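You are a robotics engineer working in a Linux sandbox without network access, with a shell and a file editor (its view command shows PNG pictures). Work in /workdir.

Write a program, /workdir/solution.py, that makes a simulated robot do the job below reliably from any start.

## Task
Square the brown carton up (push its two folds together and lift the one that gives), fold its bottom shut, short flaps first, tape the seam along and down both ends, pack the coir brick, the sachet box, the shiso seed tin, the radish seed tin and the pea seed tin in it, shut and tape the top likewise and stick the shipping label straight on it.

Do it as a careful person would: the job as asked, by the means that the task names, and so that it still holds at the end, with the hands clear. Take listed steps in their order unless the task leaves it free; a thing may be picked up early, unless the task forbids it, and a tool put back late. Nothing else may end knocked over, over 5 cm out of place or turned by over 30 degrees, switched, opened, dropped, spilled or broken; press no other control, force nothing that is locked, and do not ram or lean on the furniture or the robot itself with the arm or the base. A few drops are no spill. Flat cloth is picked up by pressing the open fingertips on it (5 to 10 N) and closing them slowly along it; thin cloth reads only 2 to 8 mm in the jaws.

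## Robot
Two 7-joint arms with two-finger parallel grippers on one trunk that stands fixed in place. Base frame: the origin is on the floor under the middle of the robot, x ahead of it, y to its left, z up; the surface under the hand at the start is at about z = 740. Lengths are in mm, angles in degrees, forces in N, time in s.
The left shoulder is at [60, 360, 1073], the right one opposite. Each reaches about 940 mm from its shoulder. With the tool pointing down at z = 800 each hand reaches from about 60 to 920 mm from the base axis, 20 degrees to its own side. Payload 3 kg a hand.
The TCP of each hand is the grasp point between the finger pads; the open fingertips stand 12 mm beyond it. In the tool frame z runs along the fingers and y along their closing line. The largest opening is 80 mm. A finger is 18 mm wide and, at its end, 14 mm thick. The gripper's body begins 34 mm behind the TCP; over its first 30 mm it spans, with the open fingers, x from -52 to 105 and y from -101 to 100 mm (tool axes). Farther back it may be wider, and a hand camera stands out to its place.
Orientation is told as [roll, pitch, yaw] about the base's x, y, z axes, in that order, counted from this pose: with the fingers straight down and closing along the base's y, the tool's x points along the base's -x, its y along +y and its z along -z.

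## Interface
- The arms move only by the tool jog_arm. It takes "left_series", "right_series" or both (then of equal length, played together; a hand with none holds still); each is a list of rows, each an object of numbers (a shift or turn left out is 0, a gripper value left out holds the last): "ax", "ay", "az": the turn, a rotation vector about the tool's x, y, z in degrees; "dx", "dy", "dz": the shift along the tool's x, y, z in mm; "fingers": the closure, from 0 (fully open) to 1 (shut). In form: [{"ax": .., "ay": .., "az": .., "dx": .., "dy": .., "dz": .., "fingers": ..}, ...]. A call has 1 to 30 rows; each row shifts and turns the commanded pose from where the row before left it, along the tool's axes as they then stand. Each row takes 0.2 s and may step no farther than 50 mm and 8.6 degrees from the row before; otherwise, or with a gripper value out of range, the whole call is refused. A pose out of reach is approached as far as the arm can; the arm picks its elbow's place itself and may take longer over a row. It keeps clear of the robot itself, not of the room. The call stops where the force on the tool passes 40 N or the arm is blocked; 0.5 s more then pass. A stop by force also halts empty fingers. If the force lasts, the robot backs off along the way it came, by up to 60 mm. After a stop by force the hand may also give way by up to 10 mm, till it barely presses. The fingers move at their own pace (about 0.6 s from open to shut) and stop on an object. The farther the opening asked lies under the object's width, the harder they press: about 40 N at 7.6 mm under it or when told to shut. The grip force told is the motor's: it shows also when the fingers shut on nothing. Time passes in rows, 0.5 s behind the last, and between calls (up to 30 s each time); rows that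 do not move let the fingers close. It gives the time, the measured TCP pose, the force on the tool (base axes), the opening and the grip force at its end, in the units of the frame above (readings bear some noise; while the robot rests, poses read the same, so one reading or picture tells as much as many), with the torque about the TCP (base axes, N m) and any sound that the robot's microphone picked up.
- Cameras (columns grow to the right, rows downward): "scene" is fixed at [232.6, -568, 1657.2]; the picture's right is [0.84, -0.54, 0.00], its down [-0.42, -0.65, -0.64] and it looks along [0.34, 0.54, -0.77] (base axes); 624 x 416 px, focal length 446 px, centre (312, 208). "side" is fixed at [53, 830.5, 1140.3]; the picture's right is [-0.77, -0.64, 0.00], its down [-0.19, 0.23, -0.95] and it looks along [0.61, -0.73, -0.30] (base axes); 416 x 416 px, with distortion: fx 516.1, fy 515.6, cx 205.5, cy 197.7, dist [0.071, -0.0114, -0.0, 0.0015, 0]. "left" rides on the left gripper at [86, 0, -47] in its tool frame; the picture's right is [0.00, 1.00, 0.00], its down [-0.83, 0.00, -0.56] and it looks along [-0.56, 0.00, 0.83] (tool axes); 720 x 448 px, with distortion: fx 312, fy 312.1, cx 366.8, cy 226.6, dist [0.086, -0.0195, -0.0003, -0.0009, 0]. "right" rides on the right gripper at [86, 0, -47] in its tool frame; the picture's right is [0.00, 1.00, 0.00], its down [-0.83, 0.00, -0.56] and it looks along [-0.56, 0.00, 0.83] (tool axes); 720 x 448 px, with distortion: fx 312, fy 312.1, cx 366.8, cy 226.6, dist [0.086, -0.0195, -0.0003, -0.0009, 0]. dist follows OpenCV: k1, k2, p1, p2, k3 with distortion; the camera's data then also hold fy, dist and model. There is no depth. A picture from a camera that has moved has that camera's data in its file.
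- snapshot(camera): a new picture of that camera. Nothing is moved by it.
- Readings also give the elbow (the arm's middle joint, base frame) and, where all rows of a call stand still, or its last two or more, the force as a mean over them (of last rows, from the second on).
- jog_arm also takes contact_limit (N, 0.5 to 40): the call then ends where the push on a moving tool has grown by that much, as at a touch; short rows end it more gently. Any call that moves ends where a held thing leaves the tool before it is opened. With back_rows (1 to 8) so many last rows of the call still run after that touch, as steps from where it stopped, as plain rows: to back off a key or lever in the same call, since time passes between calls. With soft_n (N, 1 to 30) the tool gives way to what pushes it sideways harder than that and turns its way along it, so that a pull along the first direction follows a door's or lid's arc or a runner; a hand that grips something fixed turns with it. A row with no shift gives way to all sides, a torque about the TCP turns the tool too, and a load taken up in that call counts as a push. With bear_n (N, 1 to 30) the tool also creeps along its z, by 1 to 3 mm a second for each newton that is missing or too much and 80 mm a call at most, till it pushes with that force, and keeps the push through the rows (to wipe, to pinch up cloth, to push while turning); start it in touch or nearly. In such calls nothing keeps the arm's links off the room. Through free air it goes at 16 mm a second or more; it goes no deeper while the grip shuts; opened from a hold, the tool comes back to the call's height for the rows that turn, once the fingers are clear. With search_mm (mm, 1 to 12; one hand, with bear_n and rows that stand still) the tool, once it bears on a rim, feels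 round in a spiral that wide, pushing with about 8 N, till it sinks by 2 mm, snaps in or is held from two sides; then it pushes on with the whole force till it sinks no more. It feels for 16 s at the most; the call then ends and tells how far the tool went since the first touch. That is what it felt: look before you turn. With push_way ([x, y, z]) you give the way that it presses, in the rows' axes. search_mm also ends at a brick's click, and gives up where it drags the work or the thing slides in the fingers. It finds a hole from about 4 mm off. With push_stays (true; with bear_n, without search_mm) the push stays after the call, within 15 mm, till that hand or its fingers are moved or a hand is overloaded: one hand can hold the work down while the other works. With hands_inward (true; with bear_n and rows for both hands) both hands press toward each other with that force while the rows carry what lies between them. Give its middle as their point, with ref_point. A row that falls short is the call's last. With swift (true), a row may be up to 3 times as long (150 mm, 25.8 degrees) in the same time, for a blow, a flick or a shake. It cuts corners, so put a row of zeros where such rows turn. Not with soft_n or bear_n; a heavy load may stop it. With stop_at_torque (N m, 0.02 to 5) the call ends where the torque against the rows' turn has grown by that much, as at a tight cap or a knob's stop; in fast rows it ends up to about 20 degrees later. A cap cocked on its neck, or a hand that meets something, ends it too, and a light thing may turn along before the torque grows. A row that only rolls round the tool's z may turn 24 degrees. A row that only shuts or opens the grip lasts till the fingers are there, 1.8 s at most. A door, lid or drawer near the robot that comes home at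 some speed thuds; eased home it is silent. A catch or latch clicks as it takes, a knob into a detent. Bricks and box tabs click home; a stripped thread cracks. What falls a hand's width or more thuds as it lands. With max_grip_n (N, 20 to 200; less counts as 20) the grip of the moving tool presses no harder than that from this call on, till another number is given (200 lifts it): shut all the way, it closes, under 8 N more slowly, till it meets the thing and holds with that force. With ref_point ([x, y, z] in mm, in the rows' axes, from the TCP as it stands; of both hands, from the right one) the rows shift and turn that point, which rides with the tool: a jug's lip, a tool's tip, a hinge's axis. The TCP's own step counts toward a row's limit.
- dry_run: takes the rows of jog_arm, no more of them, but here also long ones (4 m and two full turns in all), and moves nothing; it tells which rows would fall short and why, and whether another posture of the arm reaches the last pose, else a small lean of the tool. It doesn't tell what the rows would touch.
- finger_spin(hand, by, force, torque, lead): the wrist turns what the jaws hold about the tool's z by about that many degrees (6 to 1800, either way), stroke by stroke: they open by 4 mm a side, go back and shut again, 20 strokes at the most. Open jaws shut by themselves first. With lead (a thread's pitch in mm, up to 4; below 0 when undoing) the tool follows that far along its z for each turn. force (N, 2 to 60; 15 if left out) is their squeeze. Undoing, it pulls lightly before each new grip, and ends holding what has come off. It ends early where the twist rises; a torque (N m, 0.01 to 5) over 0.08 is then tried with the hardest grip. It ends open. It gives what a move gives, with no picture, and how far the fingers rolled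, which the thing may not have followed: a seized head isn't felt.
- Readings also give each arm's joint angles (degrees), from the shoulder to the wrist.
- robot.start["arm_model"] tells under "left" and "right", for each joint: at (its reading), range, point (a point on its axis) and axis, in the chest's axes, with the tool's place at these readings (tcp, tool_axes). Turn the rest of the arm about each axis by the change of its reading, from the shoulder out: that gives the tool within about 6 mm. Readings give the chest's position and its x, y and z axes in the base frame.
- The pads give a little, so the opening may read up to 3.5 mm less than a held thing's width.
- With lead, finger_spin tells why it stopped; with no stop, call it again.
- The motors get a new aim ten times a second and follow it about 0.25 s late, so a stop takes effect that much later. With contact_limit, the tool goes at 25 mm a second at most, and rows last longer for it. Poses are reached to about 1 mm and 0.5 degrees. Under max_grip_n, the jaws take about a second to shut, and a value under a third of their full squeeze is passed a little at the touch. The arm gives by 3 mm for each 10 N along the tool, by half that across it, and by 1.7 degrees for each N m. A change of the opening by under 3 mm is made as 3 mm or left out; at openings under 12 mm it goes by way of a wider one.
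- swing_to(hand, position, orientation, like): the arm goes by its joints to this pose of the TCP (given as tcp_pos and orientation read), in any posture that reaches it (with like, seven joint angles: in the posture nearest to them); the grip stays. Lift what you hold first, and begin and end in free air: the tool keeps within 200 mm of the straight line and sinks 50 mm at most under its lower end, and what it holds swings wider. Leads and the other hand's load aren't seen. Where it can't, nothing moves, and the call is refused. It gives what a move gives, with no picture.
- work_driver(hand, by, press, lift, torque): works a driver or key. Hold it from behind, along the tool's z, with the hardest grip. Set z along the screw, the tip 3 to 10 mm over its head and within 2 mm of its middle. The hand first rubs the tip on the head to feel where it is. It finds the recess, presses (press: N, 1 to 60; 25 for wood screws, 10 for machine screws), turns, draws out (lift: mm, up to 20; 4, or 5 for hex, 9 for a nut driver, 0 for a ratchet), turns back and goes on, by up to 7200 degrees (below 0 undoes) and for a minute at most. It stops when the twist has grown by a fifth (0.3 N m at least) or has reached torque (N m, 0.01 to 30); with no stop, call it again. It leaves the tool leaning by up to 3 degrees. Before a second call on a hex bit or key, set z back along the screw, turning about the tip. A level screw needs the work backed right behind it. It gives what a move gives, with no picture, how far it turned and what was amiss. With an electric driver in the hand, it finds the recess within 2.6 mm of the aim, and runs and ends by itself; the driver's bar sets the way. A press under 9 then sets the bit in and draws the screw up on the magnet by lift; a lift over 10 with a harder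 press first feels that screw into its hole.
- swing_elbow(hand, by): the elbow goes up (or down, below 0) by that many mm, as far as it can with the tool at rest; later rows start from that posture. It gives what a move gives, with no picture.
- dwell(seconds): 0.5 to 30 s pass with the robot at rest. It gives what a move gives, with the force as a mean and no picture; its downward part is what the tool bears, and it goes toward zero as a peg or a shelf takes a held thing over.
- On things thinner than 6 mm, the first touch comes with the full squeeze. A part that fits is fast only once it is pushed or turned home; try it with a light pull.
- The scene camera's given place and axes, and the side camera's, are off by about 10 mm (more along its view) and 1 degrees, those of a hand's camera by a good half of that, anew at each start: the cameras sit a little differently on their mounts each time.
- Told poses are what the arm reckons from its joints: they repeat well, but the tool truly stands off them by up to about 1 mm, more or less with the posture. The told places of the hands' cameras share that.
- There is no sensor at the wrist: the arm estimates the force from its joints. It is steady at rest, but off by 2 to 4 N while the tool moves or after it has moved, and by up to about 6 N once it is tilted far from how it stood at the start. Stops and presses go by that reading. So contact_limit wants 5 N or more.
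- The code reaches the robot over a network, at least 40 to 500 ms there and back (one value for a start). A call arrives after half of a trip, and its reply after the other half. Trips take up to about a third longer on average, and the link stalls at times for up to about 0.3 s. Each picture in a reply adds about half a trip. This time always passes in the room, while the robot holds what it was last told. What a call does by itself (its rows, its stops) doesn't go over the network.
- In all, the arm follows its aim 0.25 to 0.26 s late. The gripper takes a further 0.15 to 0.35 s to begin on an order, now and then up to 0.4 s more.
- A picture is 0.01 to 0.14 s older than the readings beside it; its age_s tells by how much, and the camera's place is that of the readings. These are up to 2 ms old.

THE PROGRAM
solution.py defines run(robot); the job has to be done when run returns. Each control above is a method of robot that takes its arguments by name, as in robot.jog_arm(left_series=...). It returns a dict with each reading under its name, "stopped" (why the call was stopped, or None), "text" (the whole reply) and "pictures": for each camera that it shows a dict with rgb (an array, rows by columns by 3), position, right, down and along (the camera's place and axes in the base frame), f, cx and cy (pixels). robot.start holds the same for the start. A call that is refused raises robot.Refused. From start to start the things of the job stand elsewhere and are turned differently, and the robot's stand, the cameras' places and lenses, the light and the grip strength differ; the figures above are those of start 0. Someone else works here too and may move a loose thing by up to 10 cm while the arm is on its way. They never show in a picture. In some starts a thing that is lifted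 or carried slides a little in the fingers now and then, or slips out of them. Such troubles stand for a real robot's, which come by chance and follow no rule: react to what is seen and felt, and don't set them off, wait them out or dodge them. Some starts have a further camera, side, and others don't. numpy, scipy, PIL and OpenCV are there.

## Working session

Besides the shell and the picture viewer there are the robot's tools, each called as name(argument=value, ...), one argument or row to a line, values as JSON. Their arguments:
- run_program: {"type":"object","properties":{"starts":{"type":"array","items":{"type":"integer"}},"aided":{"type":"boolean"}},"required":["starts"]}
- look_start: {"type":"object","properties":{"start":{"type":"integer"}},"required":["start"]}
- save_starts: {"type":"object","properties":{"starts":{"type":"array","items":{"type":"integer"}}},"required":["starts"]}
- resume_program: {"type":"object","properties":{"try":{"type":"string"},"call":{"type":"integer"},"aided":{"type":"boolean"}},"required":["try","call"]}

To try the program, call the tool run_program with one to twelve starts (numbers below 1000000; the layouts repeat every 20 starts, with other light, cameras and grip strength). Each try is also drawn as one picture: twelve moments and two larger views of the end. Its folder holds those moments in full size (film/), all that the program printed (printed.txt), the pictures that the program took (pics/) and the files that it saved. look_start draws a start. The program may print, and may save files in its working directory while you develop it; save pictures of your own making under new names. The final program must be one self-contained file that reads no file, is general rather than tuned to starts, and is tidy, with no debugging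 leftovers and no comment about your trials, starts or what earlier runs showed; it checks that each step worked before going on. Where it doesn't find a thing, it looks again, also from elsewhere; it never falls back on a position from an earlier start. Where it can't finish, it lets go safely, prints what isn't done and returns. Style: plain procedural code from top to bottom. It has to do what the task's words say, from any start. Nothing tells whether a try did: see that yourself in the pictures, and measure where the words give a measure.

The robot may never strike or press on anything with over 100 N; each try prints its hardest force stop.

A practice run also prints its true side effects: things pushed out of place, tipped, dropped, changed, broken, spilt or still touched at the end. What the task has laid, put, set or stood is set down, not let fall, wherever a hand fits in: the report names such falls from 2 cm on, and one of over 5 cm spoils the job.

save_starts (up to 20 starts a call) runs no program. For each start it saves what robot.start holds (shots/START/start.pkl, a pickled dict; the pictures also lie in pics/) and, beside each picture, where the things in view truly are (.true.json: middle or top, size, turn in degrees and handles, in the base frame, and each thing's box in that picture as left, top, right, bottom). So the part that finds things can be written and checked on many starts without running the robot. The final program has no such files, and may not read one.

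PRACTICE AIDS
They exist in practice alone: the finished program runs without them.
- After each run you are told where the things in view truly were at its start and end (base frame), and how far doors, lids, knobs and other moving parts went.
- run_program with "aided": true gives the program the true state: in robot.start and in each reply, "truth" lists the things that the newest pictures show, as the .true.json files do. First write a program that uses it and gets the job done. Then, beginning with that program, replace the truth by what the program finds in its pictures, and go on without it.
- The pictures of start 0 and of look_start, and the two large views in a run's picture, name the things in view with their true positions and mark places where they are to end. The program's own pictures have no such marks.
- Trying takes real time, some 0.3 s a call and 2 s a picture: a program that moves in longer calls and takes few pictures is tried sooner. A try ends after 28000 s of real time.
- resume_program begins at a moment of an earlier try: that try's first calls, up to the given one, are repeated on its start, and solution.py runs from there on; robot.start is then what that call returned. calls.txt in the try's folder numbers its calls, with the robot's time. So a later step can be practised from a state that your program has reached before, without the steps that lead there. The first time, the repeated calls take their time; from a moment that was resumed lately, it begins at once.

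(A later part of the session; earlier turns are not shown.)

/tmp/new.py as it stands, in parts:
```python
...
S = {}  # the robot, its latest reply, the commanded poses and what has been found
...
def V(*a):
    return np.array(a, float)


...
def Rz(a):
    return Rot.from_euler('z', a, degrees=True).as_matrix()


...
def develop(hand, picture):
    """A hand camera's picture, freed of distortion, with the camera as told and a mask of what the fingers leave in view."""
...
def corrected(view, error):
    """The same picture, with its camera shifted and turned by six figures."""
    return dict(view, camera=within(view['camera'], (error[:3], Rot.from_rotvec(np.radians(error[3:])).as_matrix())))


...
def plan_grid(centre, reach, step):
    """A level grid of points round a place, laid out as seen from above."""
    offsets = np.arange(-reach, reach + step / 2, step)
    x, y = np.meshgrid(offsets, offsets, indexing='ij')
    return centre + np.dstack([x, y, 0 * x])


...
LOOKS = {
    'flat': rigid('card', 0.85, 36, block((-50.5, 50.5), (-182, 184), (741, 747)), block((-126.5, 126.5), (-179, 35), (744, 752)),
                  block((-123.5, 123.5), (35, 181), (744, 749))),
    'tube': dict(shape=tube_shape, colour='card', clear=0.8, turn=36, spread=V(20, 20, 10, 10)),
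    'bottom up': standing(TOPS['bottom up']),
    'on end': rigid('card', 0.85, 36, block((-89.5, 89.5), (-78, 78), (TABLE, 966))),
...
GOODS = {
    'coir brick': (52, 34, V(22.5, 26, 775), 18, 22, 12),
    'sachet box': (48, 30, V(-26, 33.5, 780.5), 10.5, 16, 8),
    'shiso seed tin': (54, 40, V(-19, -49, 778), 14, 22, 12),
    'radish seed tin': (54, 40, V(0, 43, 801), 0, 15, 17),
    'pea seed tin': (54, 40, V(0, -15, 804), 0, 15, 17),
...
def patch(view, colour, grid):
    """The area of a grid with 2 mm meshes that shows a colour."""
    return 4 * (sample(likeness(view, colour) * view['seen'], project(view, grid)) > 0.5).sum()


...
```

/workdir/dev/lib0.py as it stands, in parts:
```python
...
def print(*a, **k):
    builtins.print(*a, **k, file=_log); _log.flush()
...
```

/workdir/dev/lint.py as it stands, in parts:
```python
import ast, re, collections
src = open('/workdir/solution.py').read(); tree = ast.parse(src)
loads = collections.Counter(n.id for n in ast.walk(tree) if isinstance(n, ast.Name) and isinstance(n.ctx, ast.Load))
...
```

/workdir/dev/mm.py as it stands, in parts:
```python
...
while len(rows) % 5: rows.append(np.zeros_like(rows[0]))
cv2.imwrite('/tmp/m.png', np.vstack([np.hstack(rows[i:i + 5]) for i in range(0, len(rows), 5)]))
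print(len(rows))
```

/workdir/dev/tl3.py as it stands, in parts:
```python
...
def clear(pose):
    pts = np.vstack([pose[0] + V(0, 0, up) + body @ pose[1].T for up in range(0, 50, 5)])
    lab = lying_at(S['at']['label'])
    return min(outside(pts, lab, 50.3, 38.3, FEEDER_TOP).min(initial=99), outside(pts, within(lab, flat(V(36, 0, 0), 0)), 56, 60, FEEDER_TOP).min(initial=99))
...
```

View /tmp/m1.png

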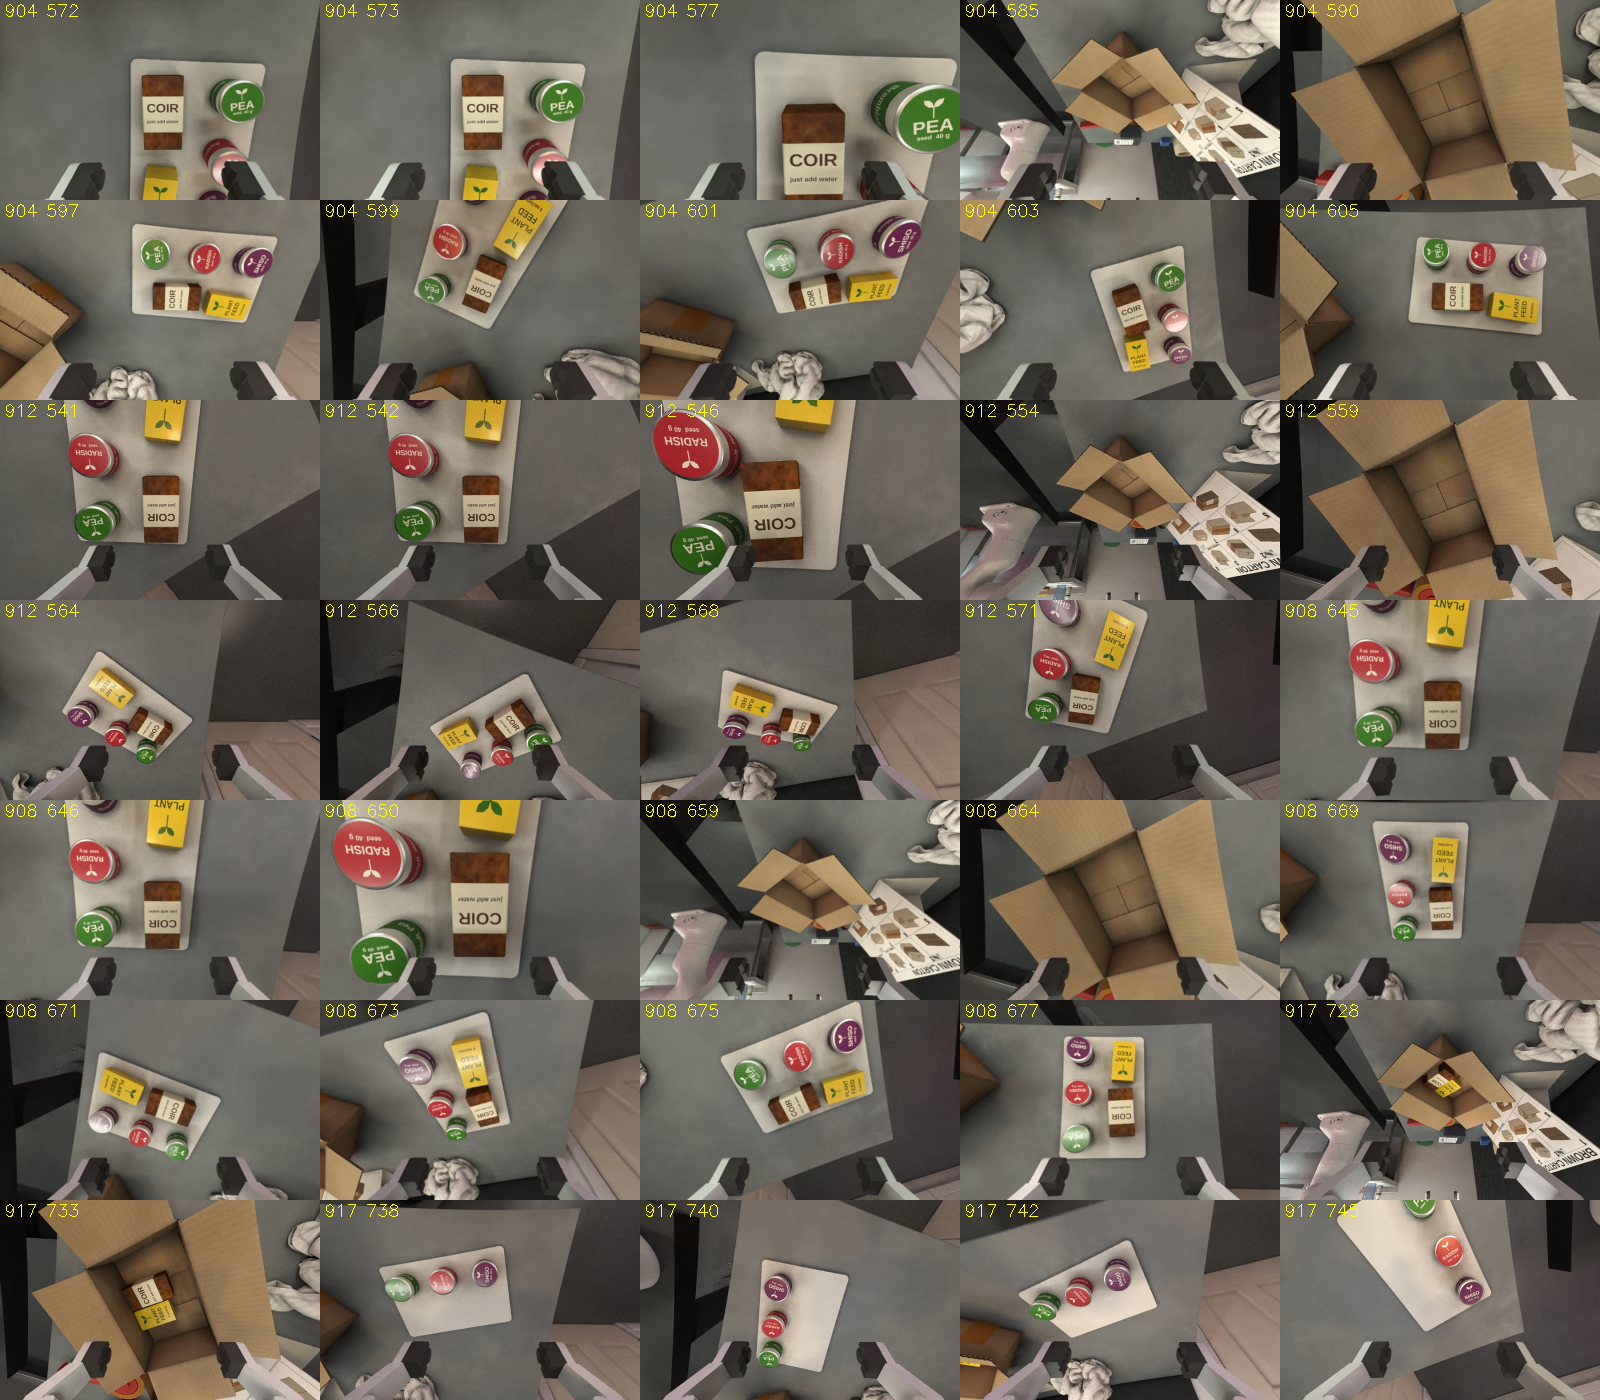

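View /tmp/m2.png

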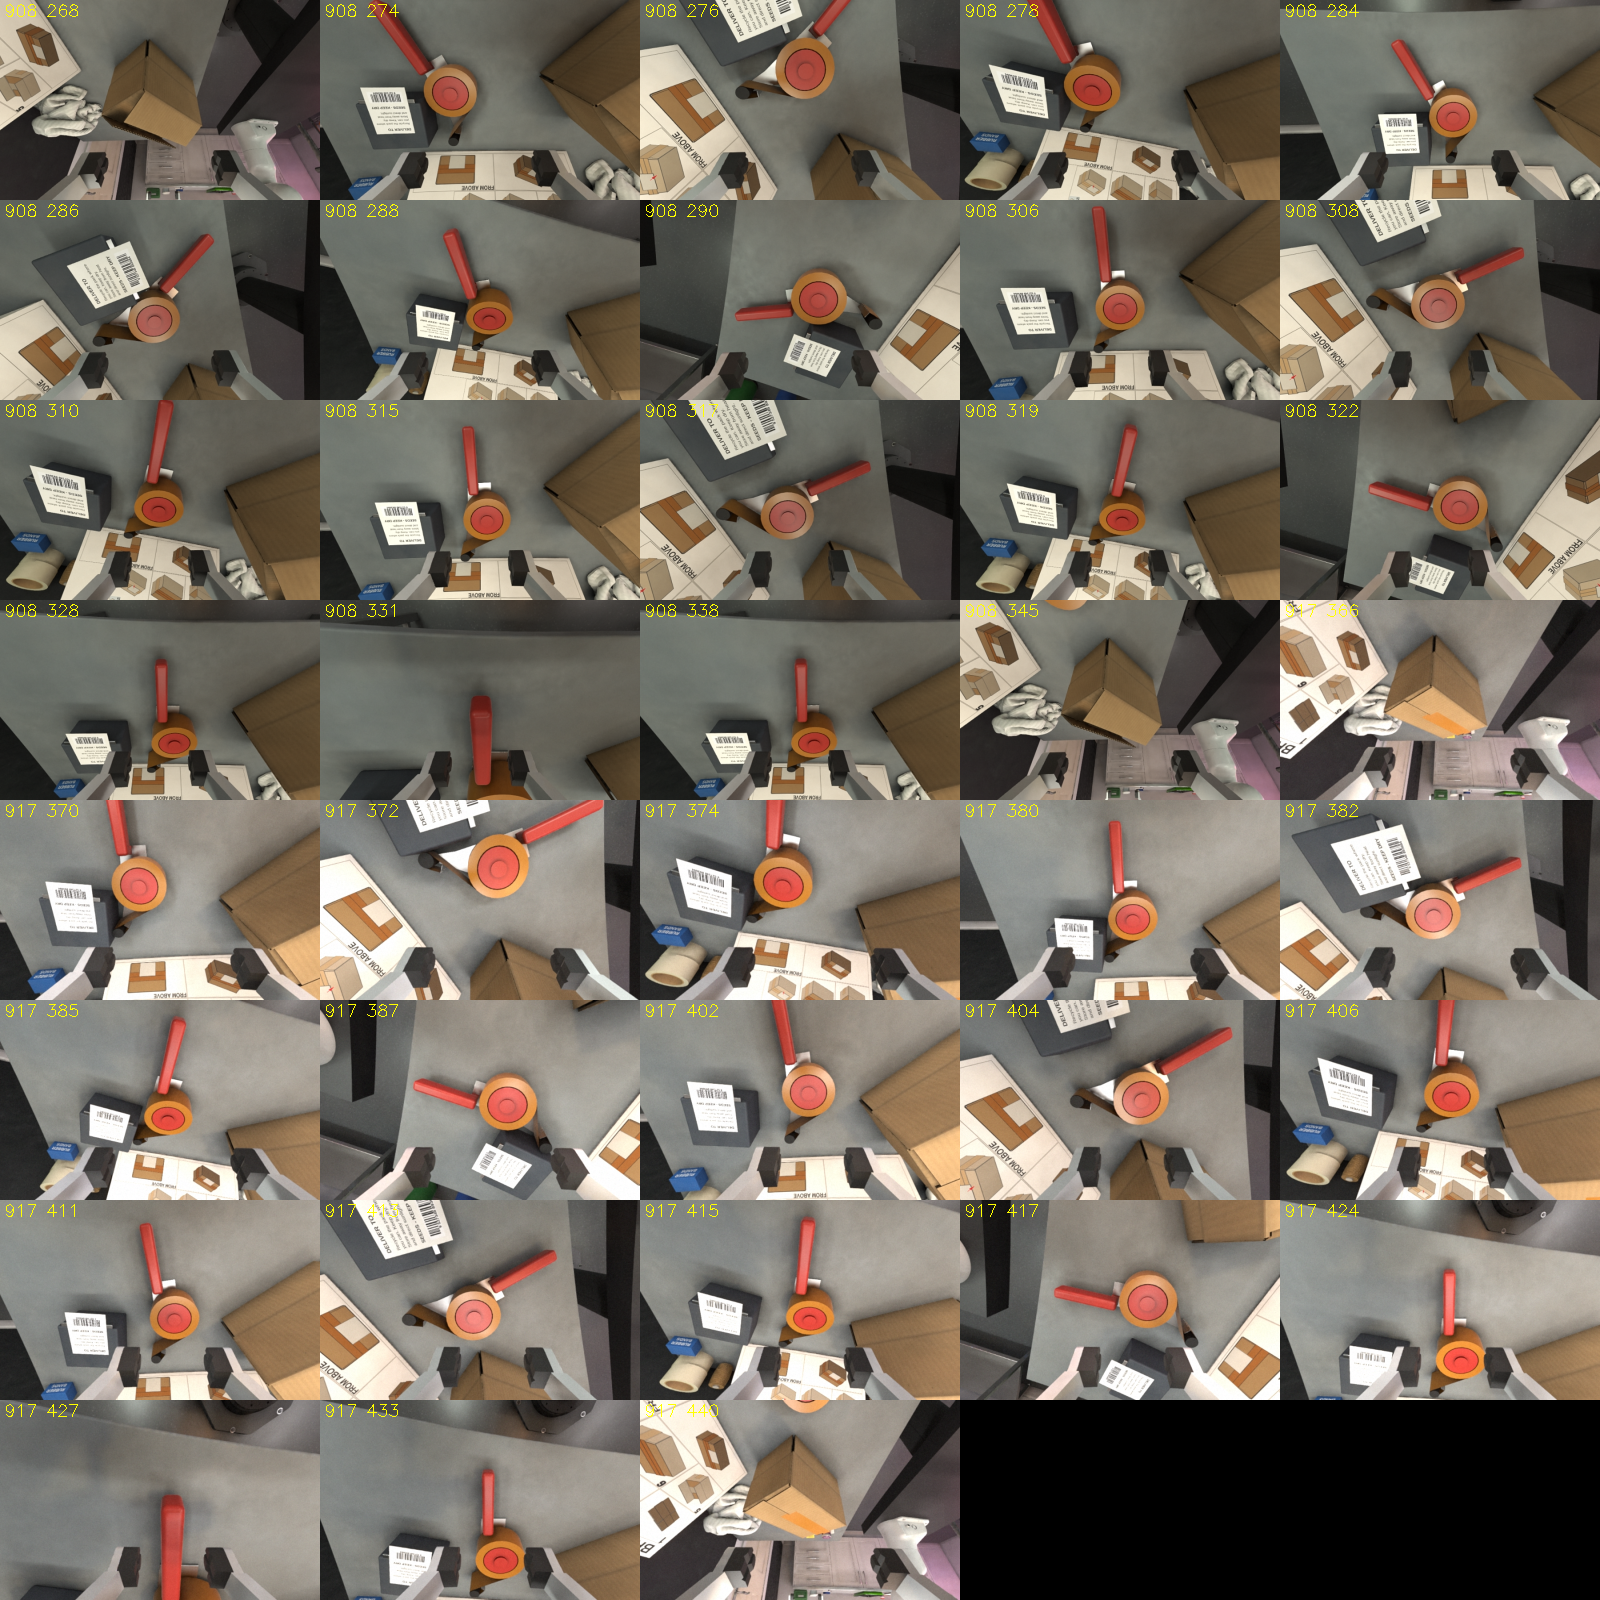

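```bash
cd /workdir; ls runs/150_start700 | head -20; grep -n "Trouble\|TROUBLE\|sight" runs/150_start700/log.txt | head -30; cat dev/src/t0.py dev/src/t1.py dev/src/t2.py; cat dev/f1.py
```

```text
calls.txt
film
film.png
log.txt
p0008l_survey.pkl
p0009r_survey.pkl
p0014l_look_round.pkl
p0015r_look_round.pkl
p0017l_look_round.pkl
p0018r_look_round.pkl
p0020l_look_round.pkl
p0021r_look_round.pkl
p0023l_look_round.pkl
p0024r_look_round.pkl
p0026l_look_round.pkl
p0027r_look_round.pkl
p0033l_find_carton.pkl
p0034r_find_carton.pkl
p0040l_find_carton.pkl
p0041r_find_carton.pkl
53: #327 TROUBLE stopped in row 21 (right hand): the held thing left the tool; the commanded pose is now the measured one [('tape_half', 1531), ('put_back', 898), ('go', 188), ('move', 181)] L [515.6  14.6 924.6] [-1.1  0.8  1.9] R [ 530.5 -311.   854.4] [ 0.4 -1.   0.5]
90: #570 TROUBLE dropped [('pack', 1774), ('dropping', 2077)] L [539.9 196.6 934.7] [0.7 1.  0.4] R [ 529.5 -244.2 1075. ] [ 0.3 -1.3 -1.3]
99:  #607 TROUBLE the fingers did not pass round the coir brick [('fetch', 1689), ('grasp', 868), ('reach_round', 863)] L [535.1 201.5 811.4] [-4.2  2.9  6.4] R [ 528.2 -244.1 1075. ] [ 0.   0.5 -0.7]
108:  #641 TROUBLE the fingers did not pass round the coir brick [('fetch', 1689), ('grasp', 868), ('reach_round', 863)] L [535.6 200.2 811. ] [-2.   3.3  5.9] R [ 527.8 -244.5 1075. ] [ 0.2 -0.7 -1.7]
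117:  #676 TROUBLE the fingers did not pass round the coir brick [('fetch', 1689), ('grasp', 868), ('reach_round', 863)] L [535.3 202.5 812. ] [-3.8  3.8  5.9] R [ 529.1 -244.2 1075. ] [ 0.3 -1.  -0.9]
126:  #711 TROUBLE the fingers did not pass round the coir brick [('fetch', 1689), ('grasp', 868), ('reach_round', 863)] L [533.6 202.1 812.8] [-2.5  1.8  3.5] R [ 529.7 -245.1 1075. ] [ 0.9  0.  -1.1]
135:  #746 TROUBLE the fingers did not pass round the coir brick [('fetch', 1689), ('grasp', 868), ('reach_round', 863)] L [535.2 202.6 812.3] [-2.7  0.4  2.5] R [ 530.4 -247.  1075. ] [ 0.2 -0.4 -0.5]
144:  #781 TROUBLE the fingers did not pass round the coir brick [('fetch', 1689), ('grasp', 868), ('reach_round', 863)] L [534.4 203.7 812. ] [-2.5  1.1  3.5] R [ 531.6 -247.8 1075. ] [ 0.9  0.2 -2.5]
153:  #816 TROUBLE the fingers did not pass round the coir brick [('fetch', 1689), ('grasp', 868), ('reach_round', 863)] L [534.5 202.1 811.8] [-2.3  1.6  5.8] R [ 531.7 -247.9 1075. ] [ 0.4 -1.2 -1.2]
162:  #851 TROUBLE the fingers did not pass round the coir brick [('fetch', 1689), ('grasp', 868), ('reach_round', 863)] L [534.  202.1 812.5] [-2.8  2.6  1.5] R [ 532.2 -248.2 1075. ] [ 0.1 -0.1  0. ]
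171:  #886 TROUBLE the fingers did not pass round the coir brick [('fetch', 1689), ('grasp', 868), ('reach_round', 863)] L [534.4 202.9 811.6] [-3.1  1.6  4.1] R [ 532.3 -248.6 1075. ] [ 0.8 -0.6 -1.5]
180:  #921 TROUBLE the fingers did not pass round the coir brick [('fetch', 1689), ('grasp', 868), ('reach_round', 863)] L [533.1 201.2 811.6] [-1.6  1.2  4.7] R [ 532.5 -249.  1075. ] [ 1.1 -1.3 -0.3]
189:  #956 TROUBLE the fingers did not pass round the coir brick [('fetch', 1689), ('grasp', 868), ('reach_round', 863)] L [535.2 202.7 811.7] [-2.4  0.5  3.1] R [ 533.4 -249.9 1075. ] [ 0.3 -1.  -0.8]
198:  #991 TROUBLE the fingers did not pass round the coir brick [('fetch', 1689), ('grasp', 868), ('reach_round', 863)] L [534.8 203.4 812.2] [-3.   0.3  4.2] R [ 532.8 -250.5 1075. ] [-0.5 -1.3 -1.5]
211: #1054 TROUBLE dropped [('pack', 1774), ('dropping', 2077)] L [661.7 175.4 940. ] [-2.1  2.5 -0.1] R [ 533.5 -250.7 1075. ] [ 1.5 -0.9 -1.5]
236: #1212 TROUBLE dropped [('pack', 1774), ('dropping', 2077)] L [576.5 104.8 959.5] [-2.3  0.6  0.8] R [ 530.  -253.9 1075. ] [ 1.1 -0.7 -1. ]
248: #1281 TROUBLE the pea seed tin has fallen out of sight [('recover', 1742)] L [614.5 -24.6 968.7] [ 0.5 -0.8 -0.3] R [ 529.8 -254.4 1075. ] [ 1.3 -0.4 -0.8]
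262: #1343 TROUBLE the pea seed tin has fallen out of sight [('recover', 1742)] L [615.2 -24.9 968.7] [-0.9  0.5  0.4] R [ 529.  -254.6 1075. ] [ 0.7 -0.8 -0.2]
276: #1412 TROUBLE the pea seed tin has fallen out of sight [('recover', 1742)] L [614.9 -24.9 968.7] [ 0.8 -1.6 -1.5] R [ 529.7 -254.9 1075. ] [ 1.3 -1.4 -1. ]
289: #1474 TROUBLE the pea seed tin has fallen out of sight [('recover', 1742)] L [615.3 -25.1 968.7] [-0.6 -1.5 -1. ] R [ 529.4 -254.9 1075. ] [-0.4 -1.7  0.2]
303: #1539 TROUBLE the pea seed tin has fallen out of sight [('recover', 1742)] L [615.3 -25.6 968.7] [-0.8 -1.   0.2] R [ 529.8 -255.1 1075. ] [ 1.4 -2.1  0.3]
317: #1601 TROUBLE the pea seed tin has fallen out of sight [('recover', 1742)] L [615.  -25.2 968.7] [-2.6 -0.9  0.1] R [ 529.8 -255.6 1075. ] [ 0.  -1.8 -0.8]
331: #1665 TROUBLE the pea seed tin has fallen out of sight [('recover', 1742)] L [615.2 -25.3 968.7] [-2.4 -2.5 -0.3] R [ 529.5 -255.2 1075. ] [ 0.3  0.1 -1.5]
345: #1733 TROUBLE the pea seed tin has fallen out of sight [('recover', 1742)] L [614.8 -24.8 968.7] [-0.8 -0.7  0.1] R [ 529.7 -255.3 1075. ] [ 0.  -0.2 -0.1]
359: #1801 TROUBLE the pea seed tin has fallen out of sight [('recover', 1742)] L [615.  -24.8 968.7] [-1.9 -0.7  1. ] R [ 529.3 -254.8 1075. ] [ 0.3 -0.7 -1.9]
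373: #1869 TROUBLE the pea seed tin has fallen out of sight [('recover', 1742)] L [614.6 -25.  968.7] [-2.5 -2.4  1.3] R [ 529.5 -254.8 1075. ] [ 0.5 -0.7 -0.5]
387: #1935 TROUBLE the pea seed tin has fallen out of sight [('recover', 1742)] L [615.2 -24.9 968.7] [-1.3 -0.1  0.2] R [ 529.1 -255.  1075. ] [ 0.2 -1.4 -0.4]
401: #2001 TROUBLE the pea seed tin has fallen out of sight [('recover', 1742)] L [615.1 -25.1 968.7] [-0.5  0.2 -0.6] R [ 529.7 -254.9 1075. ] [ 0.  -0.8 -0.1]
405:#2004 FAILED the pea seed tin has fallen out of sight
414:  #2055 TROUBLE stopped in row 8 (left hand): the force on the tool passed its limit at 50 N (the readings are from after the stop); the commanded pose is now the measured one [('raise_flaps', 1218), ('work_flaps', 1194), ('both', 193), ('move', 181)] L [602.3  40.3 915.3] [ 1.3  5.9 -0.4] R [492.4 -67.3 914.1] [-3.9 -5.4  2.5]
def rehearse(drops, then=None):
    _follow = follow
    def dropping(hand, way, **k):
        who = S['held'][hand]
        if drops.get(who) and traceback.extract_stack()[-2].name == 'pack':
            before = drops[who][0]
            *rest, a, b = way
            end = between(a, b, max(1 - before / np.linalg.norm((a[0] - b[0])[:2]), 0))
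            _follow(hand, [*rest, a, end])
            drops[who].pop(0); trace('DROP', who, before, 'at', Rz(-S['heading']) @ (end[0] - S['centre']))
            set_opening([hand], 80); settle(); set_opening([hand], 0)
            S['robot'].snapshot(camera='scene')
            raise Trouble('dropped')
        _follow(hand, way, **k)
    globals()['follow'] = dropping
    global achieve
    _achieve = achieve
    def lenient(done, action, tries=4):
        try: _achieve(done, action, tries + 1)
        except Failure as f: trace('FAILED', f)
    achieve = lenient
    pack_goods()
    achieve = _achieve
    if then:
        try: then()
        except Failure as f: trace('FAILED', f)
def trial():
    restore("145_start807", 520); S['seen at'] = None; S['upturned'] = {}
    for hand in HANDS: S[hand] = pose_of(hand)
    S['astray'].add('coir brick'); S['at']['coir brick'][:2] = S['left'][0][:2]
    rehearse({'coir brick': [110]}, lambda: (fold_top(), achieve(half_is_taped, tape_half)))
def _dropping_pack():
    rng = np.random.default_rng(int(abs(S['at']['label'][0]) * 1000))
    names = list(GOODS); chosen = rng.permutation(5)[:2]
    drops = {names[chosen[0]]: [rng.uniform(40, 150)], names[chosen[1]]: [rng.uniform(160, 215)]}
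    if chosen[0] > 1 and chosen[1] > 1: drops[names[rng.integers(2)]] = [rng.uniform(160, 215)]
    trace('plan', drops)
    keep = follow
    rehearse(drops)
    globals()['follow'] = keep
STEPS[4] = ('packing the goods', _dropping_pack)
import sys, glob, pickle, re, time, numpy as np
sys.path.insert(0, '/tmp')
import new as N, old as O
from new import *
np.set_printoptions(precision=0, suppress=True, linewidth=200)
model = pickle.load(open('/workdir/shots/0/start.pkl', 'rb'))['arm_model']
def states():
    for d in sorted(glob.glob('/workdir/runs/14[025]_start*')):
        for m in re.finditer(r'^#(\d+) pack (.*) t=', open(d + '/log.txt').read(), re.M):
            n = int(m[1]); f = [f for f in sorted(glob.glob(d + '/p*l_approach.pkl')) if int(f.split('/p')[-1][:4]) > n][0]
            yield d, m[2], f
def load(f):
    p = pickle.load(open(f, 'rb'))
    for M in (N, O):
        M.S.clear(); M.S.update(pickle.loads(pickle.dumps(p['S']))); M.S.update(reply=p['reply'], model=model, upturned={})
def lee(M, way):
    t = round_trip('left', way); return M.postures('left', t, [S['right']] * len(t))[1].min(1).max()
if __name__ == '__main__':
    rng = np.random.default_rng(int(sys.argv[1])); sts = list(states()); t0 = time.time(); k = 0; bad = 0
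    while time.time() - t0 < 200:
        d, name, f = sts[rng.integers(len(sts))]; load(f)
        a, b = S['at'][name][:2], S['centre'][:2]
        at = V(*(a + (b - a) * rng.uniform() + rng.normal(0, 35, 2)), rng.uniform(-180, 180) if rng.uniform() < .3 else S['at'][name][2] + rng.normal(0, 20))
        if off_board(at) < -10 or outside(V(*at[:2], 0), flat(S['centre'], S['heading']), 100, 75) < 30: continue
        if min(np.linalg.norm(S['at'][o][:2] - at[:2]) for o in waiting(name) + ['label']) < 60: continue
        N.S['at'][name] = O.S['at'][name] = at; k += 1
        to = free_place(name); pts = obstacles(name)
        try:
            pick, h, l = O.clearest_grip(name, at, (-26, -13, 0, 13, 26), -60); put = O.clearest_grip(name, to, [l], h)[0]
            near = shifted(pick, -50 * pick[1][:, 2]); clear = shifted(near, 80 * unit(pick[0] * V(1, 1, 0) - S['centre'])); way = [near, clear, raised(clear, 110), raised(put, 150)]
            old = (lee(O, way[-2::-1] + [pick] + way + [put]), clearance(pick, pts), clearance(put, pts))
        except O.Trouble: old = (-99, -99, -99)
        t1 = time.time()
        try:
            w = way_to_board(name, to); nw = (lee(N, w[3::-1] + w[1:]), clearance(w[0], pts), clearance(w[-1], pts), *angles_of(w[0][1] @ DOWN)[1:])
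        except N.Trouble: nw = (-99, -99, -99)
        if old[0] < 3 or min(old[1:]) < 0 or nw[0] < 3 or min(nw[1:3]) < 0:
            print(d[-3:], name[:5], at, 'loc', Rz(-S['heading'])[:2, :2] @ (at[:2] - b), 'old', V(*old), 'new', V(*nw), '%.1fs' % (time.time() - t1), flush=True)
    print('cases', k)
```

```bash
cd /workdir/dev; cat src/see.py src/find.py
```

```text
# ---------------------------------------------------------------- pictures

def develop(hand, picture):
    """A hand camera's picture, freed of distortion, with the camera as told and a mask of what the fingers leave in view."""
    K = np.array([[picture['f'], 0, picture['cx']], [0, picture.get('fy', picture['f']), picture['cy']], [0, 0, 1]], float)
    size = picture['rgb'].shape[1::-1]
    maps = cv2.initUndistortRectifyMap(K, V(*picture.get('dist', [0] * 5)), None, K, size, cv2.CV_32FC1)
    axes = Rot.from_matrix(np.column_stack([picture['right'], picture['down'], picture['along']])).as_matrix()
    view = dict(hand=hand, K=K, camera=(V(*picture['position']), axes), likeness={})
    view['rgb'] = cv2.remap(picture['rgb'].astype(np.float32), *maps, cv2.INTER_CUBIC)
    view['seen'] = cv2.remap(np.ones(size[::-1], np.float32), *maps, cv2.INTER_NEAREST)
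    (at, R), half = pose_of(hand), width(hand) / 2
    for side in (1, -1):
        finger = [at + R @ V(x, side * (half + y), z) for x in (-13, 13) for y, z in ((-4, 16), (22, 16), (-4, -34), (44, -34))]
        cv2.fillConvexPoly(view['seen'], cv2.convexHull(project(view, finger).astype(np.int32)), 0)
    view['seen'] = cv2.erode(view['seen'], np.ones((7, 7)), borderValue=0)
    return view


def snap(hand):
    return corrected(develop(hand, S['robot'].snapshot(camera=hand)['pictures'][hand]), S['camera error'].get(hand, np.zeros(6)))


def corrected(view, error):
    """The same picture, with its camera shifted and turned by six figures."""
    return dict(view, camera=within(view['camera'], (error[:3], Rot.from_rotvec(np.radians(error[3:])).as_matrix())))


def project(view, points):
    at, axes = view['camera']
    ray = (np.asarray(points) - at) @ axes @ view['K'].T
    return ray[..., :2] / np.maximum(ray[..., 2:], 10)


def sample(image, pixels):
    """The image's values at a two-dimensional array of pixel places, and 0 outside it."""
    if not pixels.size:
        return np.zeros(pixels.shape[:2] + image.shape[2:])
    return cv2.remap(image, pixels.astype(np.float32), None, cv2.INTER_LINEAR)


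def plan_grid(centre, reach, step):
    """A level grid of points round a place, laid out as seen from above."""
    offsets = np.arange(-reach, reach + step / 2, step)
    x, y = np.meshgrid(offsets, offsets, indexing='ij')
    return centre + np.dstack([x, y, 0 * x])


# ---------------------------------------------------------------- looking for things

FITS = 0.6  # a thing counts as found where it fits better than this
VIEWPOINTS = [(V(-120, 0, 290), 0), (V(-10, 110, 270), -70), (V(-190, 40, 240), -15), (V(-10, -110, 270), 70), (V(30, 0, 290), 0)]
LOW_VIEWPOINTS = [(V(-154, 184, 220), -50), (V(0, 240, 220), -90), (V(184, 154, 220), -125)]


def looking_at(hand, target, viewpoint, farthest=580):
    """The pose in which a hand's camera looks at a place from a viewpoint: an offset from it, and a heading."""
    offset, heading = viewpoint[0] * V(1, SIDE[hand], 1), viewpoint[1] * SIDE[hand]
    target = np.clip(V(*target[:2], 770), V(460, -480, 0), V(farthest, 450, 999))
    return place(frame(-offset, Rz(heading) @ V(-1, 0, 0)) @ Ry(34.2), V(86, 0, -47), target + offset)


def look_round(targets, viewpoints, farthest=580):
    """Takes pictures from these viewpoints round each hand's target."""
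    ways = {hand: [looking_at(hand, target, viewpoint, farthest) for viewpoint in viewpoints] for hand, target in targets.items()}
    get_ready(ways)
    views = {hand: [] for hand in ways}
    for k in range(len(viewpoints)):
        with suppress(FellShort):
            move({hand: [way[k]] for hand, way in ways.items()})
        for hand in ways:
            views[hand].append(snap(hand))
    return views


def look_of(name):
    return S['upturned'].get(name, LOOKS[name])


def find(hand, name, guess, views, reach=130):
    """Finds a thing in these pictures or else in new ones from elsewhere, and notes where it is."""
    look = look_of(name)
    quality, figures = locate(look, guess, views, reach)
    for viewpoint in VIEWPOINTS:
        if quality < FITS:
            ready(hand, [looking_at(hand, guess, viewpoint)])
            quality, figures = locate(look, guess, [snap(hand)], 250)
    if quality < FITS:
        raise Trouble('the %s is not to be seen' % name)
    S['at'][name] = figures


def approach(hand, name, opening, way_for):
    """Takes a hand through the first two poses of the way to a thing, till that is seen to stay in place. Gives the way."""
    stays = False
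    for _ in range(5):
        was = S['at'][name]
        ready(hand, way_for(was))
        go(hand, way_for(was)[1], opening=opening)
        if stays:
            return way_for(was)
        settle()
        there = S['reply']
        find(hand, name, was, [snap(hand)])
        stays = (abs(S['at'][name] - was) < 8).all()
        if stays and S['reply'] is there:
            return way_for(S['at'][name])
    raise Trouble('the %s does not stay in its place' % name)


def table_grey(views, middle):
    grid = plan_grid(V(*middle[:2], TABLE), 220, 10)
    colours = [sample(view['rgb'], project(view, grid))[sample(view['seen'], project(view, grid)) > 0.9] for view in views]
    return np.median(np.concatenate(colours), 0)


def calibrate(hand, names, guess, views):
    """Learns how a hand's camera is off, from the things that show clearly in its views. Gives the views corrected."""
    S['grey'][hand] = table_grey(views, guess)
    found = [(LOOKS[name], *locate(LOOKS[name], S['at'].get(name, guess), views[:1], 160)) for name in names]
    clear = [(thing, figures) for thing, quality, figures in found if quality > FITS]
    things, guesses = zip((LOOKS['flat'], carton_guess('flat')), *clear)
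    _, errors, share = fit_all(things, guesses, views)
    if share < 0.3 or len(things) < 2:
        raise Trouble('the views of the %s camera do not agree' % hand)
    S['camera error'][hand] = errors[hand]
    return [corrected(view, errors[hand]) for view in views]


def survey():
    """Looks at both sides of the table from all round, calibrates the hands' cameras and finds the things."""
    middles = {hand: V(540, 370 * SIDE[hand], 0) for hand in HANDS}
    S['at'], S['camera error'] = {}, {}
    ready_both([[looking_at(hand, middles[hand], (V(-150, 0, 310), 0)) for hand in HANDS]])
    set_opening(HANDS, 80)
    first = {hand: [snap(hand)] for hand in HANDS}
    S['grey'] = {hand: table_grey(first[hand], middles[hand]) for hand in HANDS}
    middles['left'] = np.median([locate(LOOKS[name], middles['left'], first['left'], 250)[1] for name in GOODS], 0) * V(1, 1, 0)
    find('right', 'tape gun', middles['right'], first['right'], 250)
    find('right', 'label', S['at']['tape gun'] * V(1, 1, 0) + V(25, -175, 0), first['right'], 75)
    middles['right'], S['shelf'] = (S['at']['tape gun'] + S['at']['label']) / 2, S['at']['label'][0] + 45
    views = look_round(middles, VIEWPOINTS)
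    find_carton()
    for hand, names in ('left', list(GOODS)), ('right', ['tape gun', 'label']):
        views[hand] = calibrate(hand, names, middles[hand], views[hand])
        for name in names:
            find(hand, name, S['at'].get(name, middles[hand]), views[hand], 160)
    under_goods = V(*np.mean([S['at'][name][:2] for name in GOODS], 0), S['at']['sachet box'][2])
    find('left', 'picking board', under_goods, views['left'], 60)
    x, gun = S['at']['label'][0], clear_of_feeder(S['at']['tape gun'], 3)
    S['spot'], S['gun home'], S['seen at'] = V(np.clip(550, x - 100, x + 15), gun[1] + 272, 0), S['at']['tape gun'].copy(), None


def carton_guess(form):
    return V(*S['centre'][:2], S['heading'], S['skew'], *S['flaps'])[:len(LOOKS[form]['spread'])]


def silhouette(parts, view):
    solid = np.zeros_like(view['seen'])
    for part in parts:
        cv2.fillConvexPoly(solid, cv2.convexHull(np.int32(project(view, part).clip(-2000, 2000) * 16)), 1, shift=4)
    return solid


def past(parts, view):
    """The same picture, with what these parts cover masked out."""
    return dict(view, seen=view['seen'] * (1 - silhouette(parts, view)))


def carton_top():
    body, *top_flaps = LOOKS[S['form']]['shape'](*carton_guess(S['form']))
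    return [body[1::2], *top_flaps]


def coverage(parts, views, colour):
    """The pixels of a colour that the parts cover, less those of other colours."""
    return sum(np.vdot(silhouette(parts, view) * view['seen'], likeness(view, colour) - 0.5) for view in views)


def locate_carton(form, views, reach, turn):
    """Finds the carton in one of its forms, and tries every angle for each flap on its top."""
    _, figures = locate(dict(LOOKS[form], turn=turn), carton_guess(form), views, reach)
    for k in range(4, len(figures)):
        trials = [np.where(np.arange(8) == k, angle, figures) for angle in [figures[k], *range(-90, 91, 6)]]
        scores = [coverage(LOOKS[form]['shape'](*trial), views, 'card') for trial in trials]
        if max(scores) > scores[0] + 150:
            figures = trials[np.argmax(scores)]
    return *fit(LOOKS[form], figures, views), form


def look_at_carton(forms, shift, reach, turn):
    """Looks down on the carton from both sides, and notes how it stands if it fits one of these forms."""
    ready_both([[(S['centre'] + V(shift, 230 * side, 1075), Rx(-20 * side) @ Rz(-90 * side) @ DOWN) for side in (1, -1)]])
    set_opening(['left'] if S['pinching'] else HANDS, 80)
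    S['views'] = [snap(hand) for hand in HANDS]
    quality, figures, form = max((locate_carton(form, S['views'], reach, turn) for form in forms), key=lambda found: found[0])
    if quality > FITS:
        x, y, heading, skew, *angles = np.pad(figures, (0, 8 - len(figures)))
        S.update(centre=V(x, y, 0), heading=nearest(heading, -5, 180), skew=skew, flaps=np.minimum(angles, 90))
        S['form'], S['top'], S['seen at'] = form, TOPS.get(form), S['reply']


def find_carton(*new_forms):
    """Gives the carton's pose. If a hand has moved since it was last seen, looks for it, in its last form or a new one."""
    for scope in ((-20, 130, 36), (-80, 250, 90), (30, 250, 90)):
        if S['seen at'] is not S['reply']:
            look_at_carton({S['form'], *new_forms}, *scope)
    if S['seen at'] is not S['reply']:
        raise Trouble('the carton is not to be seen')
    return flat(S['centre'], S['heading'])


def has_form(form):
    find_carton(form)
    return S['form'] == form


def make_sure_of_carton():
    """Looks from where the hands are whether someone has moved the carton."""
    guess = carton_guess(S['form'])
    quality, figures = locate(LOOKS[S['form']], guess, [snap(hand) for hand in HANDS])
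    if quality > 0.5 and np.linalg.norm(figures[:2] - guess[:2]) > 12:
        raise Trouble('the carton has been moved')
```

```bash
cd /workdir; ls runs/150_start700/p12[1-8]*; sed -n 1,60p dev/src/dbg.py | cut -c1-170; cat dev/src/fit.py | sed -n 1,60p
```

```text
runs/150_start700/p1212s_dropping.pkl
runs/150_start700/p1213s_get_in.pkl
runs/150_start700/p1223l_find_carton.pkl
runs/150_start700/p1224r_find_carton.pkl
runs/150_start700/p1228l_look_round.pkl
runs/150_start700/p1235l_look_round.pkl
runs/150_start700/p1237l_look_round.pkl
runs/150_start700/p1239l_look_round.pkl
runs/150_start700/p1241l_look_round.pkl
runs/150_start700/p1243l_look_round.pkl
runs/150_start700/p1248l_look_round.pkl
runs/150_start700/p1250l_look_round.pkl
runs/150_start700/p1252l_look_round.pkl
runs/150_start700/p1260l_look_round.pkl
runs/150_start700/p1262l_look_round.pkl
runs/150_start700/p1264l_look_round.pkl
runs/150_start700/p1266l_look_round.pkl
runs/150_start700/p1268l_look_round.pkl
runs/150_start700/p1273l_look_round.pkl
runs/150_start700/p1275l_look_round.pkl
runs/150_start700/p1277l_look_round.pkl
runs/150_start700/p1279l_look_round.pkl
runs/150_start700/p1281l_look_round.pkl
runs/150_start700/p1282s_get_in.pkl


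# ---------------------------------------------------------------- dev only
import pickle, builtins, time as _time, traceback
np.set_printoptions(precision=1, suppress=True, linewidth=220)
_log = open('log.txt', 'w')
TR, SEEN, NCALL, DEPTH = {}, set(), [0], [0]
def trace(*a):
    builtins.print(' ' * DEPTH[0] + '#%d' % NCALL[0], *a, file=_log); _log.flush()
def note(r):
    for t in r.get('truth') or []:
        o = TR.get(t['name']); TR[t['name']] = t; SEEN.add(t['name'])
        if o and 'centre' in t and not t['name'].startswith('brown carton ') and np.linalg.norm(V(*t['centre']) - o['centre']) > 12:
            d = min(np.linalg.norm(S[h][0] - c) for h in HANDS for c in (t['centre'], o['centre']))
            if d > (260 if 'carton' in t['name'] or 'gun' in t['name'] else 100) or 'board' in t['name']: trace('MOVED', t['name'], o['centre'], o.get('yaw'), '->', t['ce
class Spy:
    def __init__(self, robot):
        self.robot, self.Refused = robot, robot.Refused
        self.start = dict(robot.start); self.start.setdefault('arm_model', pickle.load(open('/workdir/shots/0/start.pkl', 'rb'))['arm_model'])
    def __getattr__(self, control):
        def call(**arguments):
            try: r = getattr(self.robot, control)(**arguments)
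            except self.Refused as e:
                trace('refused', control, str(e)[:100]); raise
            NCALL[0] += 1; note(r)
            if control == 'snapshot':
                p = dict(r['pictures'][arguments['camera']]); p['truth'] = r.get('truth'); p['all'] = dict(TR)
                p['reply'] = {k: v for k, v in S['reply'].items() if k not in ('pictures', 'truth', 'text')}
                p['S'] = {k: v for k, v in S.items() if k not in ('robot', 'reply', 'views', 'seen at', 'model', 'upturned')}
                stack = [f.name for f in traceback.extract_stack() if f.name not in ('<listcomp>', '<dictcomp>', 'wrapper', 'call', 'snap', 'look_at_carton')]
                pickle.dump(p, open('p%04d%s_%s.pkl' % (NCALL[0], arguments['camera'][0], stack[-1]), 'wb'))
            else:
                SEEN.clear()
                ex = [l[:160] for l in r['text'].split('\n') if l and not l.startswith(('left_', 'right_', 'clock', 'chest', 'left joints', 'right joints'))]
                ex = [l for l in ex if not l.startswith('heard') or set(l[7:].split(', ')) - {'rip', 'snap'}]
                ex = [l for l in ex if not l.startswith('stops so far')]
                if ex: trace(ex)
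            return r
        return call
def state():
    pickle.dump(({k: v for k, v in S.items() if k not in ('robot', 'reply', 'views', 'seen at', 'upturned')}, TR), open('state%d.pkl' % NCALL[0], 'wb'))
def restore(run, n):
    s, tr = pickle.load(open('/workdir/runs/%s/state%d.pkl' % (run, n), 'rb'))
    S.update(s); TR.update(tr); NCALL[0] = n
def true_carton():
    c = TR.get('brown carton')
    fl = ' '.join('%s%s=%.0f' % (n.split()[2][:2], n.split()[3][0].upper(), t['now']) for n, t in sorted(TR.items()) if n.endswith('flap') and abs(t['now']) > 1.5 and n i
    return c and 'true %s %s/%s %s' % (c['centre'], c['yaw'], c['tilt'], fl)
def wrap(name, after=None, enter=False):
    f = globals()[name]
    def wrapper(*a, **k):
        if enter:
            trace(name, *[x for x in a if isinstance(x, (str, int, float, slice))], 't=%.0f' % S['reply']['clock']); state(); DEPTH[0] += 1
        n = NCALL[0]
        try: r = f(*a, **k)
        except Trouble as e:
            if not getattr(e, 'told', 0):
                e.told = 1; trace('TROUBLE', e, [(x.name, x.lineno) for x in traceback.extract_tb(e.__traceback__) if x.name != 'wrapper'][:4], 'L', S['left'][0], force('
                for cam in ('scene',): S['robot'].snapshot(camera=cam)
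            raise


# ---------------------------------------------------------------- finding shapes in pictures

CAMERA_SPREAD = V(5, 5, 8, 0.6, 0.6, 0.6)  # how far a hand's camera may sit off its told place and axes

# Ranges of hue (degrees), saturation and brightness, with the table's grey taken as neutral and 1.
COLOURS = {
    'card': ((17, 46), (0.22, 2), (0.1, 9)),
    'coir': ((12, 28), (0.45, 2), (0.1, 1.25)),
    'yellow': ((40, 64), (0.27, 2), (0.7, 9)),
    'purple': ((-68, -20), (0.13, 2), (0.2, 9)),
    'red': ((-15, 11), (0.18, 2), (0.3, 9)),
    'red to orange': ((-15, 40), (0.4, 2), (0.1, 9)),
    'green': ((78, 140), (0.14, 2), (0.2, 9)),
    'white': ((-999, 999), (-1, 0.24), (1.28, 9)),
    'pale': ((-999, 999), (-1, 0.14), (1.25, 9)),
}


def likeness(view, colour):
    """How well each pixel matches a colour, from 0 to 1."""
    if colour not in view['likeness']:
        balanced = np.maximum(cv2.GaussianBlur(view['rgb'], (0, 0), 0.8), 1) / S['grey'][view['hand']]
        hue, saturation, brightness = cv2.split(cv2.cvtColor(balanced.astype(np.float32), cv2.COLOR_RGB2HSV))
        ranges = zip(((hue + 100) % 360 - 100, saturation, brightness), COLOURS[colour], (6, 0.1, 0.3))
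        inside = [np.minimum(value - low, high - value) / blur + 0.5 for value, (low, high), blur in ranges]
        view['likeness'][colour] = np.clip(inside, 0, 1).prod(0)
    return view['likeness'][colour]


def outline(parts, view):
    """Points along the visible outline of some convex parts, each as a blend of their corners, and the outward direction at each."""
    corners = project(view, np.concatenate(parts)).clip(-2000, 2000)
    solid, unity = np.zeros_like(view['seen']), np.eye(len(corners))
    blends, normals, first = [], [], 0
    for part in parts:
        hull = first + cv2.convexHull(corners[first:first + len(part)].astype(np.float32), returnPoints=False)[:, 0]
        cv2.fillConvexPoly(solid, np.int32(corners[hull] * 16), 1, shift=4)
        first += len(part)
        for a, b in zip(hull, np.roll(hull, -1)):
            (dx, dy), length = corners[b] - corners[a], np.linalg.norm(corners[b] - corners[a])
            count = int(length / 4 + 0.6)
            blends += [unity[a] + (unity[b] - unity[a]) * (k + 0.5) / count for k in range(count)]
            normals += [(dy / length, -dx / length)] * count if count else []
    blends, normals = np.reshape(blends, (-1, len(corners))), np.reshape(normals, (-1, 2))
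    pixels = project(view, blends @ np.concatenate(parts))
    outer = sample(solid, (pixels + 3 * normals)[None])[0] < 0.1
    visible = outer & (sample(view['seen'], pixels[None])[0] > 0.9)
    return blends[visible], normals[visible], pixels[visible], outer.sum()


def edges(parts, view, colour, reach):
    """Where the thing's colour ends near each point of its outline, and how clear an edge that is."""
    blends, normals, pixels, whole = outline(parts, view)
    steps = np.arange(-reach - 3, reach + 3.1, 0.5)
    lines = pixels[:, None] + normals[:, None] * steps[:, None]
    alike, rgb = sample(likeness(view, colour), lines), sample(view['rgb'], lines)
    drop = np.maximum(alike[:, :-12] + alike[:, 1:-11] - alike[:, 11:-1] - alike[:, 12:], 0) / 2
    contrast = np.linalg.norm(rgb[:, 4:-8] - rgb[:, 8:-4], axis=2) * (sample(view['seen'], lines)[:, 6:-6] > 0.9)
```

```bash
cd /workdir/dev; cat > g1.py <<'EOF'
import sys, glob, pickle, numpy as np, cv2, shutil
shutil.copy('/workdir/solution.py', '/tmp/new.py'); sys.path.insert(0, '/tmp')
from new import *
def load(f):
    p = pickle.load(open(f, 'rb')); S.clear(); S.update(p['S']); S.update(reply=p['reply'], upturned={})
    return corrected(develop('left', p), S['camera error']['left'])
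if __name__ == '__main__':
    ims = []
    for n in (1228, 1273, 1275, 1277, 1279, 1281):
        v = load(glob.glob('/workdir/runs/150_start700/p%04dl*' % n)[0])
        grid = plan_grid(V(0, 0, 785), 100, 2)[:, 15:-15] @ Rz(S['heading']).T + S['centre']
        print(n, {name[:4]: patch(v, 'white' if name == 'coir brick' else LOOKS[name]['colour'], grid) for name in GOODS}, S['packed'])
        ims.append(cv2.resize(np.clip(v['rgb'], 0, 255).astype(np.uint8)[..., ::-1], (540, 336)))
    cv2.imwrite('/tmp/m.png', np.vstack([np.hstack(ims[:3]), np.hstack(ims[3:])]))
EOF
python3 g1.py
```

```text
1228 {'coir': np.int64(1232), 'sach': np.int64(3700), 'shis': np.int64(1168), 'radi': np.int64(1368), 'pea ': np.int64(184)} {'sachet box', 'radish seed tin', 'shiso seed tin'}
1273 {'coir': np.int64(3672), 'sach': np.int64(2580), 'shis': np.int64(1720), 'radi': np.int64(1616), 'pea ': np.int64(52)} {'sachet box', 'radish seed tin', 'shiso seed tin'}
1275 {'coir': np.int64(1556), 'sach': np.int64(3756), 'shis': np.int64(1196), 'radi': np.int64(1388), 'pea ': np.int64(184)} {'sachet box', 'radish seed tin', 'shiso seed tin'}
1277 {'coir': np.int64(2144), 'sach': np.int64(3012), 'shis': np.int64(1892), 'radi': np.int64(1864), 'pea ': np.int64(44)} {'sachet box', 'radish seed tin', 'shiso seed tin'}
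1279 {'coir': np.int64(588), 'sach': np.int64(3944), 'shis': np.int64(1696), 'radi': np.int64(1600), 'pea ': np.int64(56)} {'sachet box', 'radish seed tin', 'shiso seed tin'}
1281 {'coir': np.int64(844), 'sach': np.int64(3848), 'shis': np.int64(1480), 'radi': np.int64(1464), 'pea ': np.int64(92)} {'sachet box', 'radish seed tin', 'shiso seed tin'}
```

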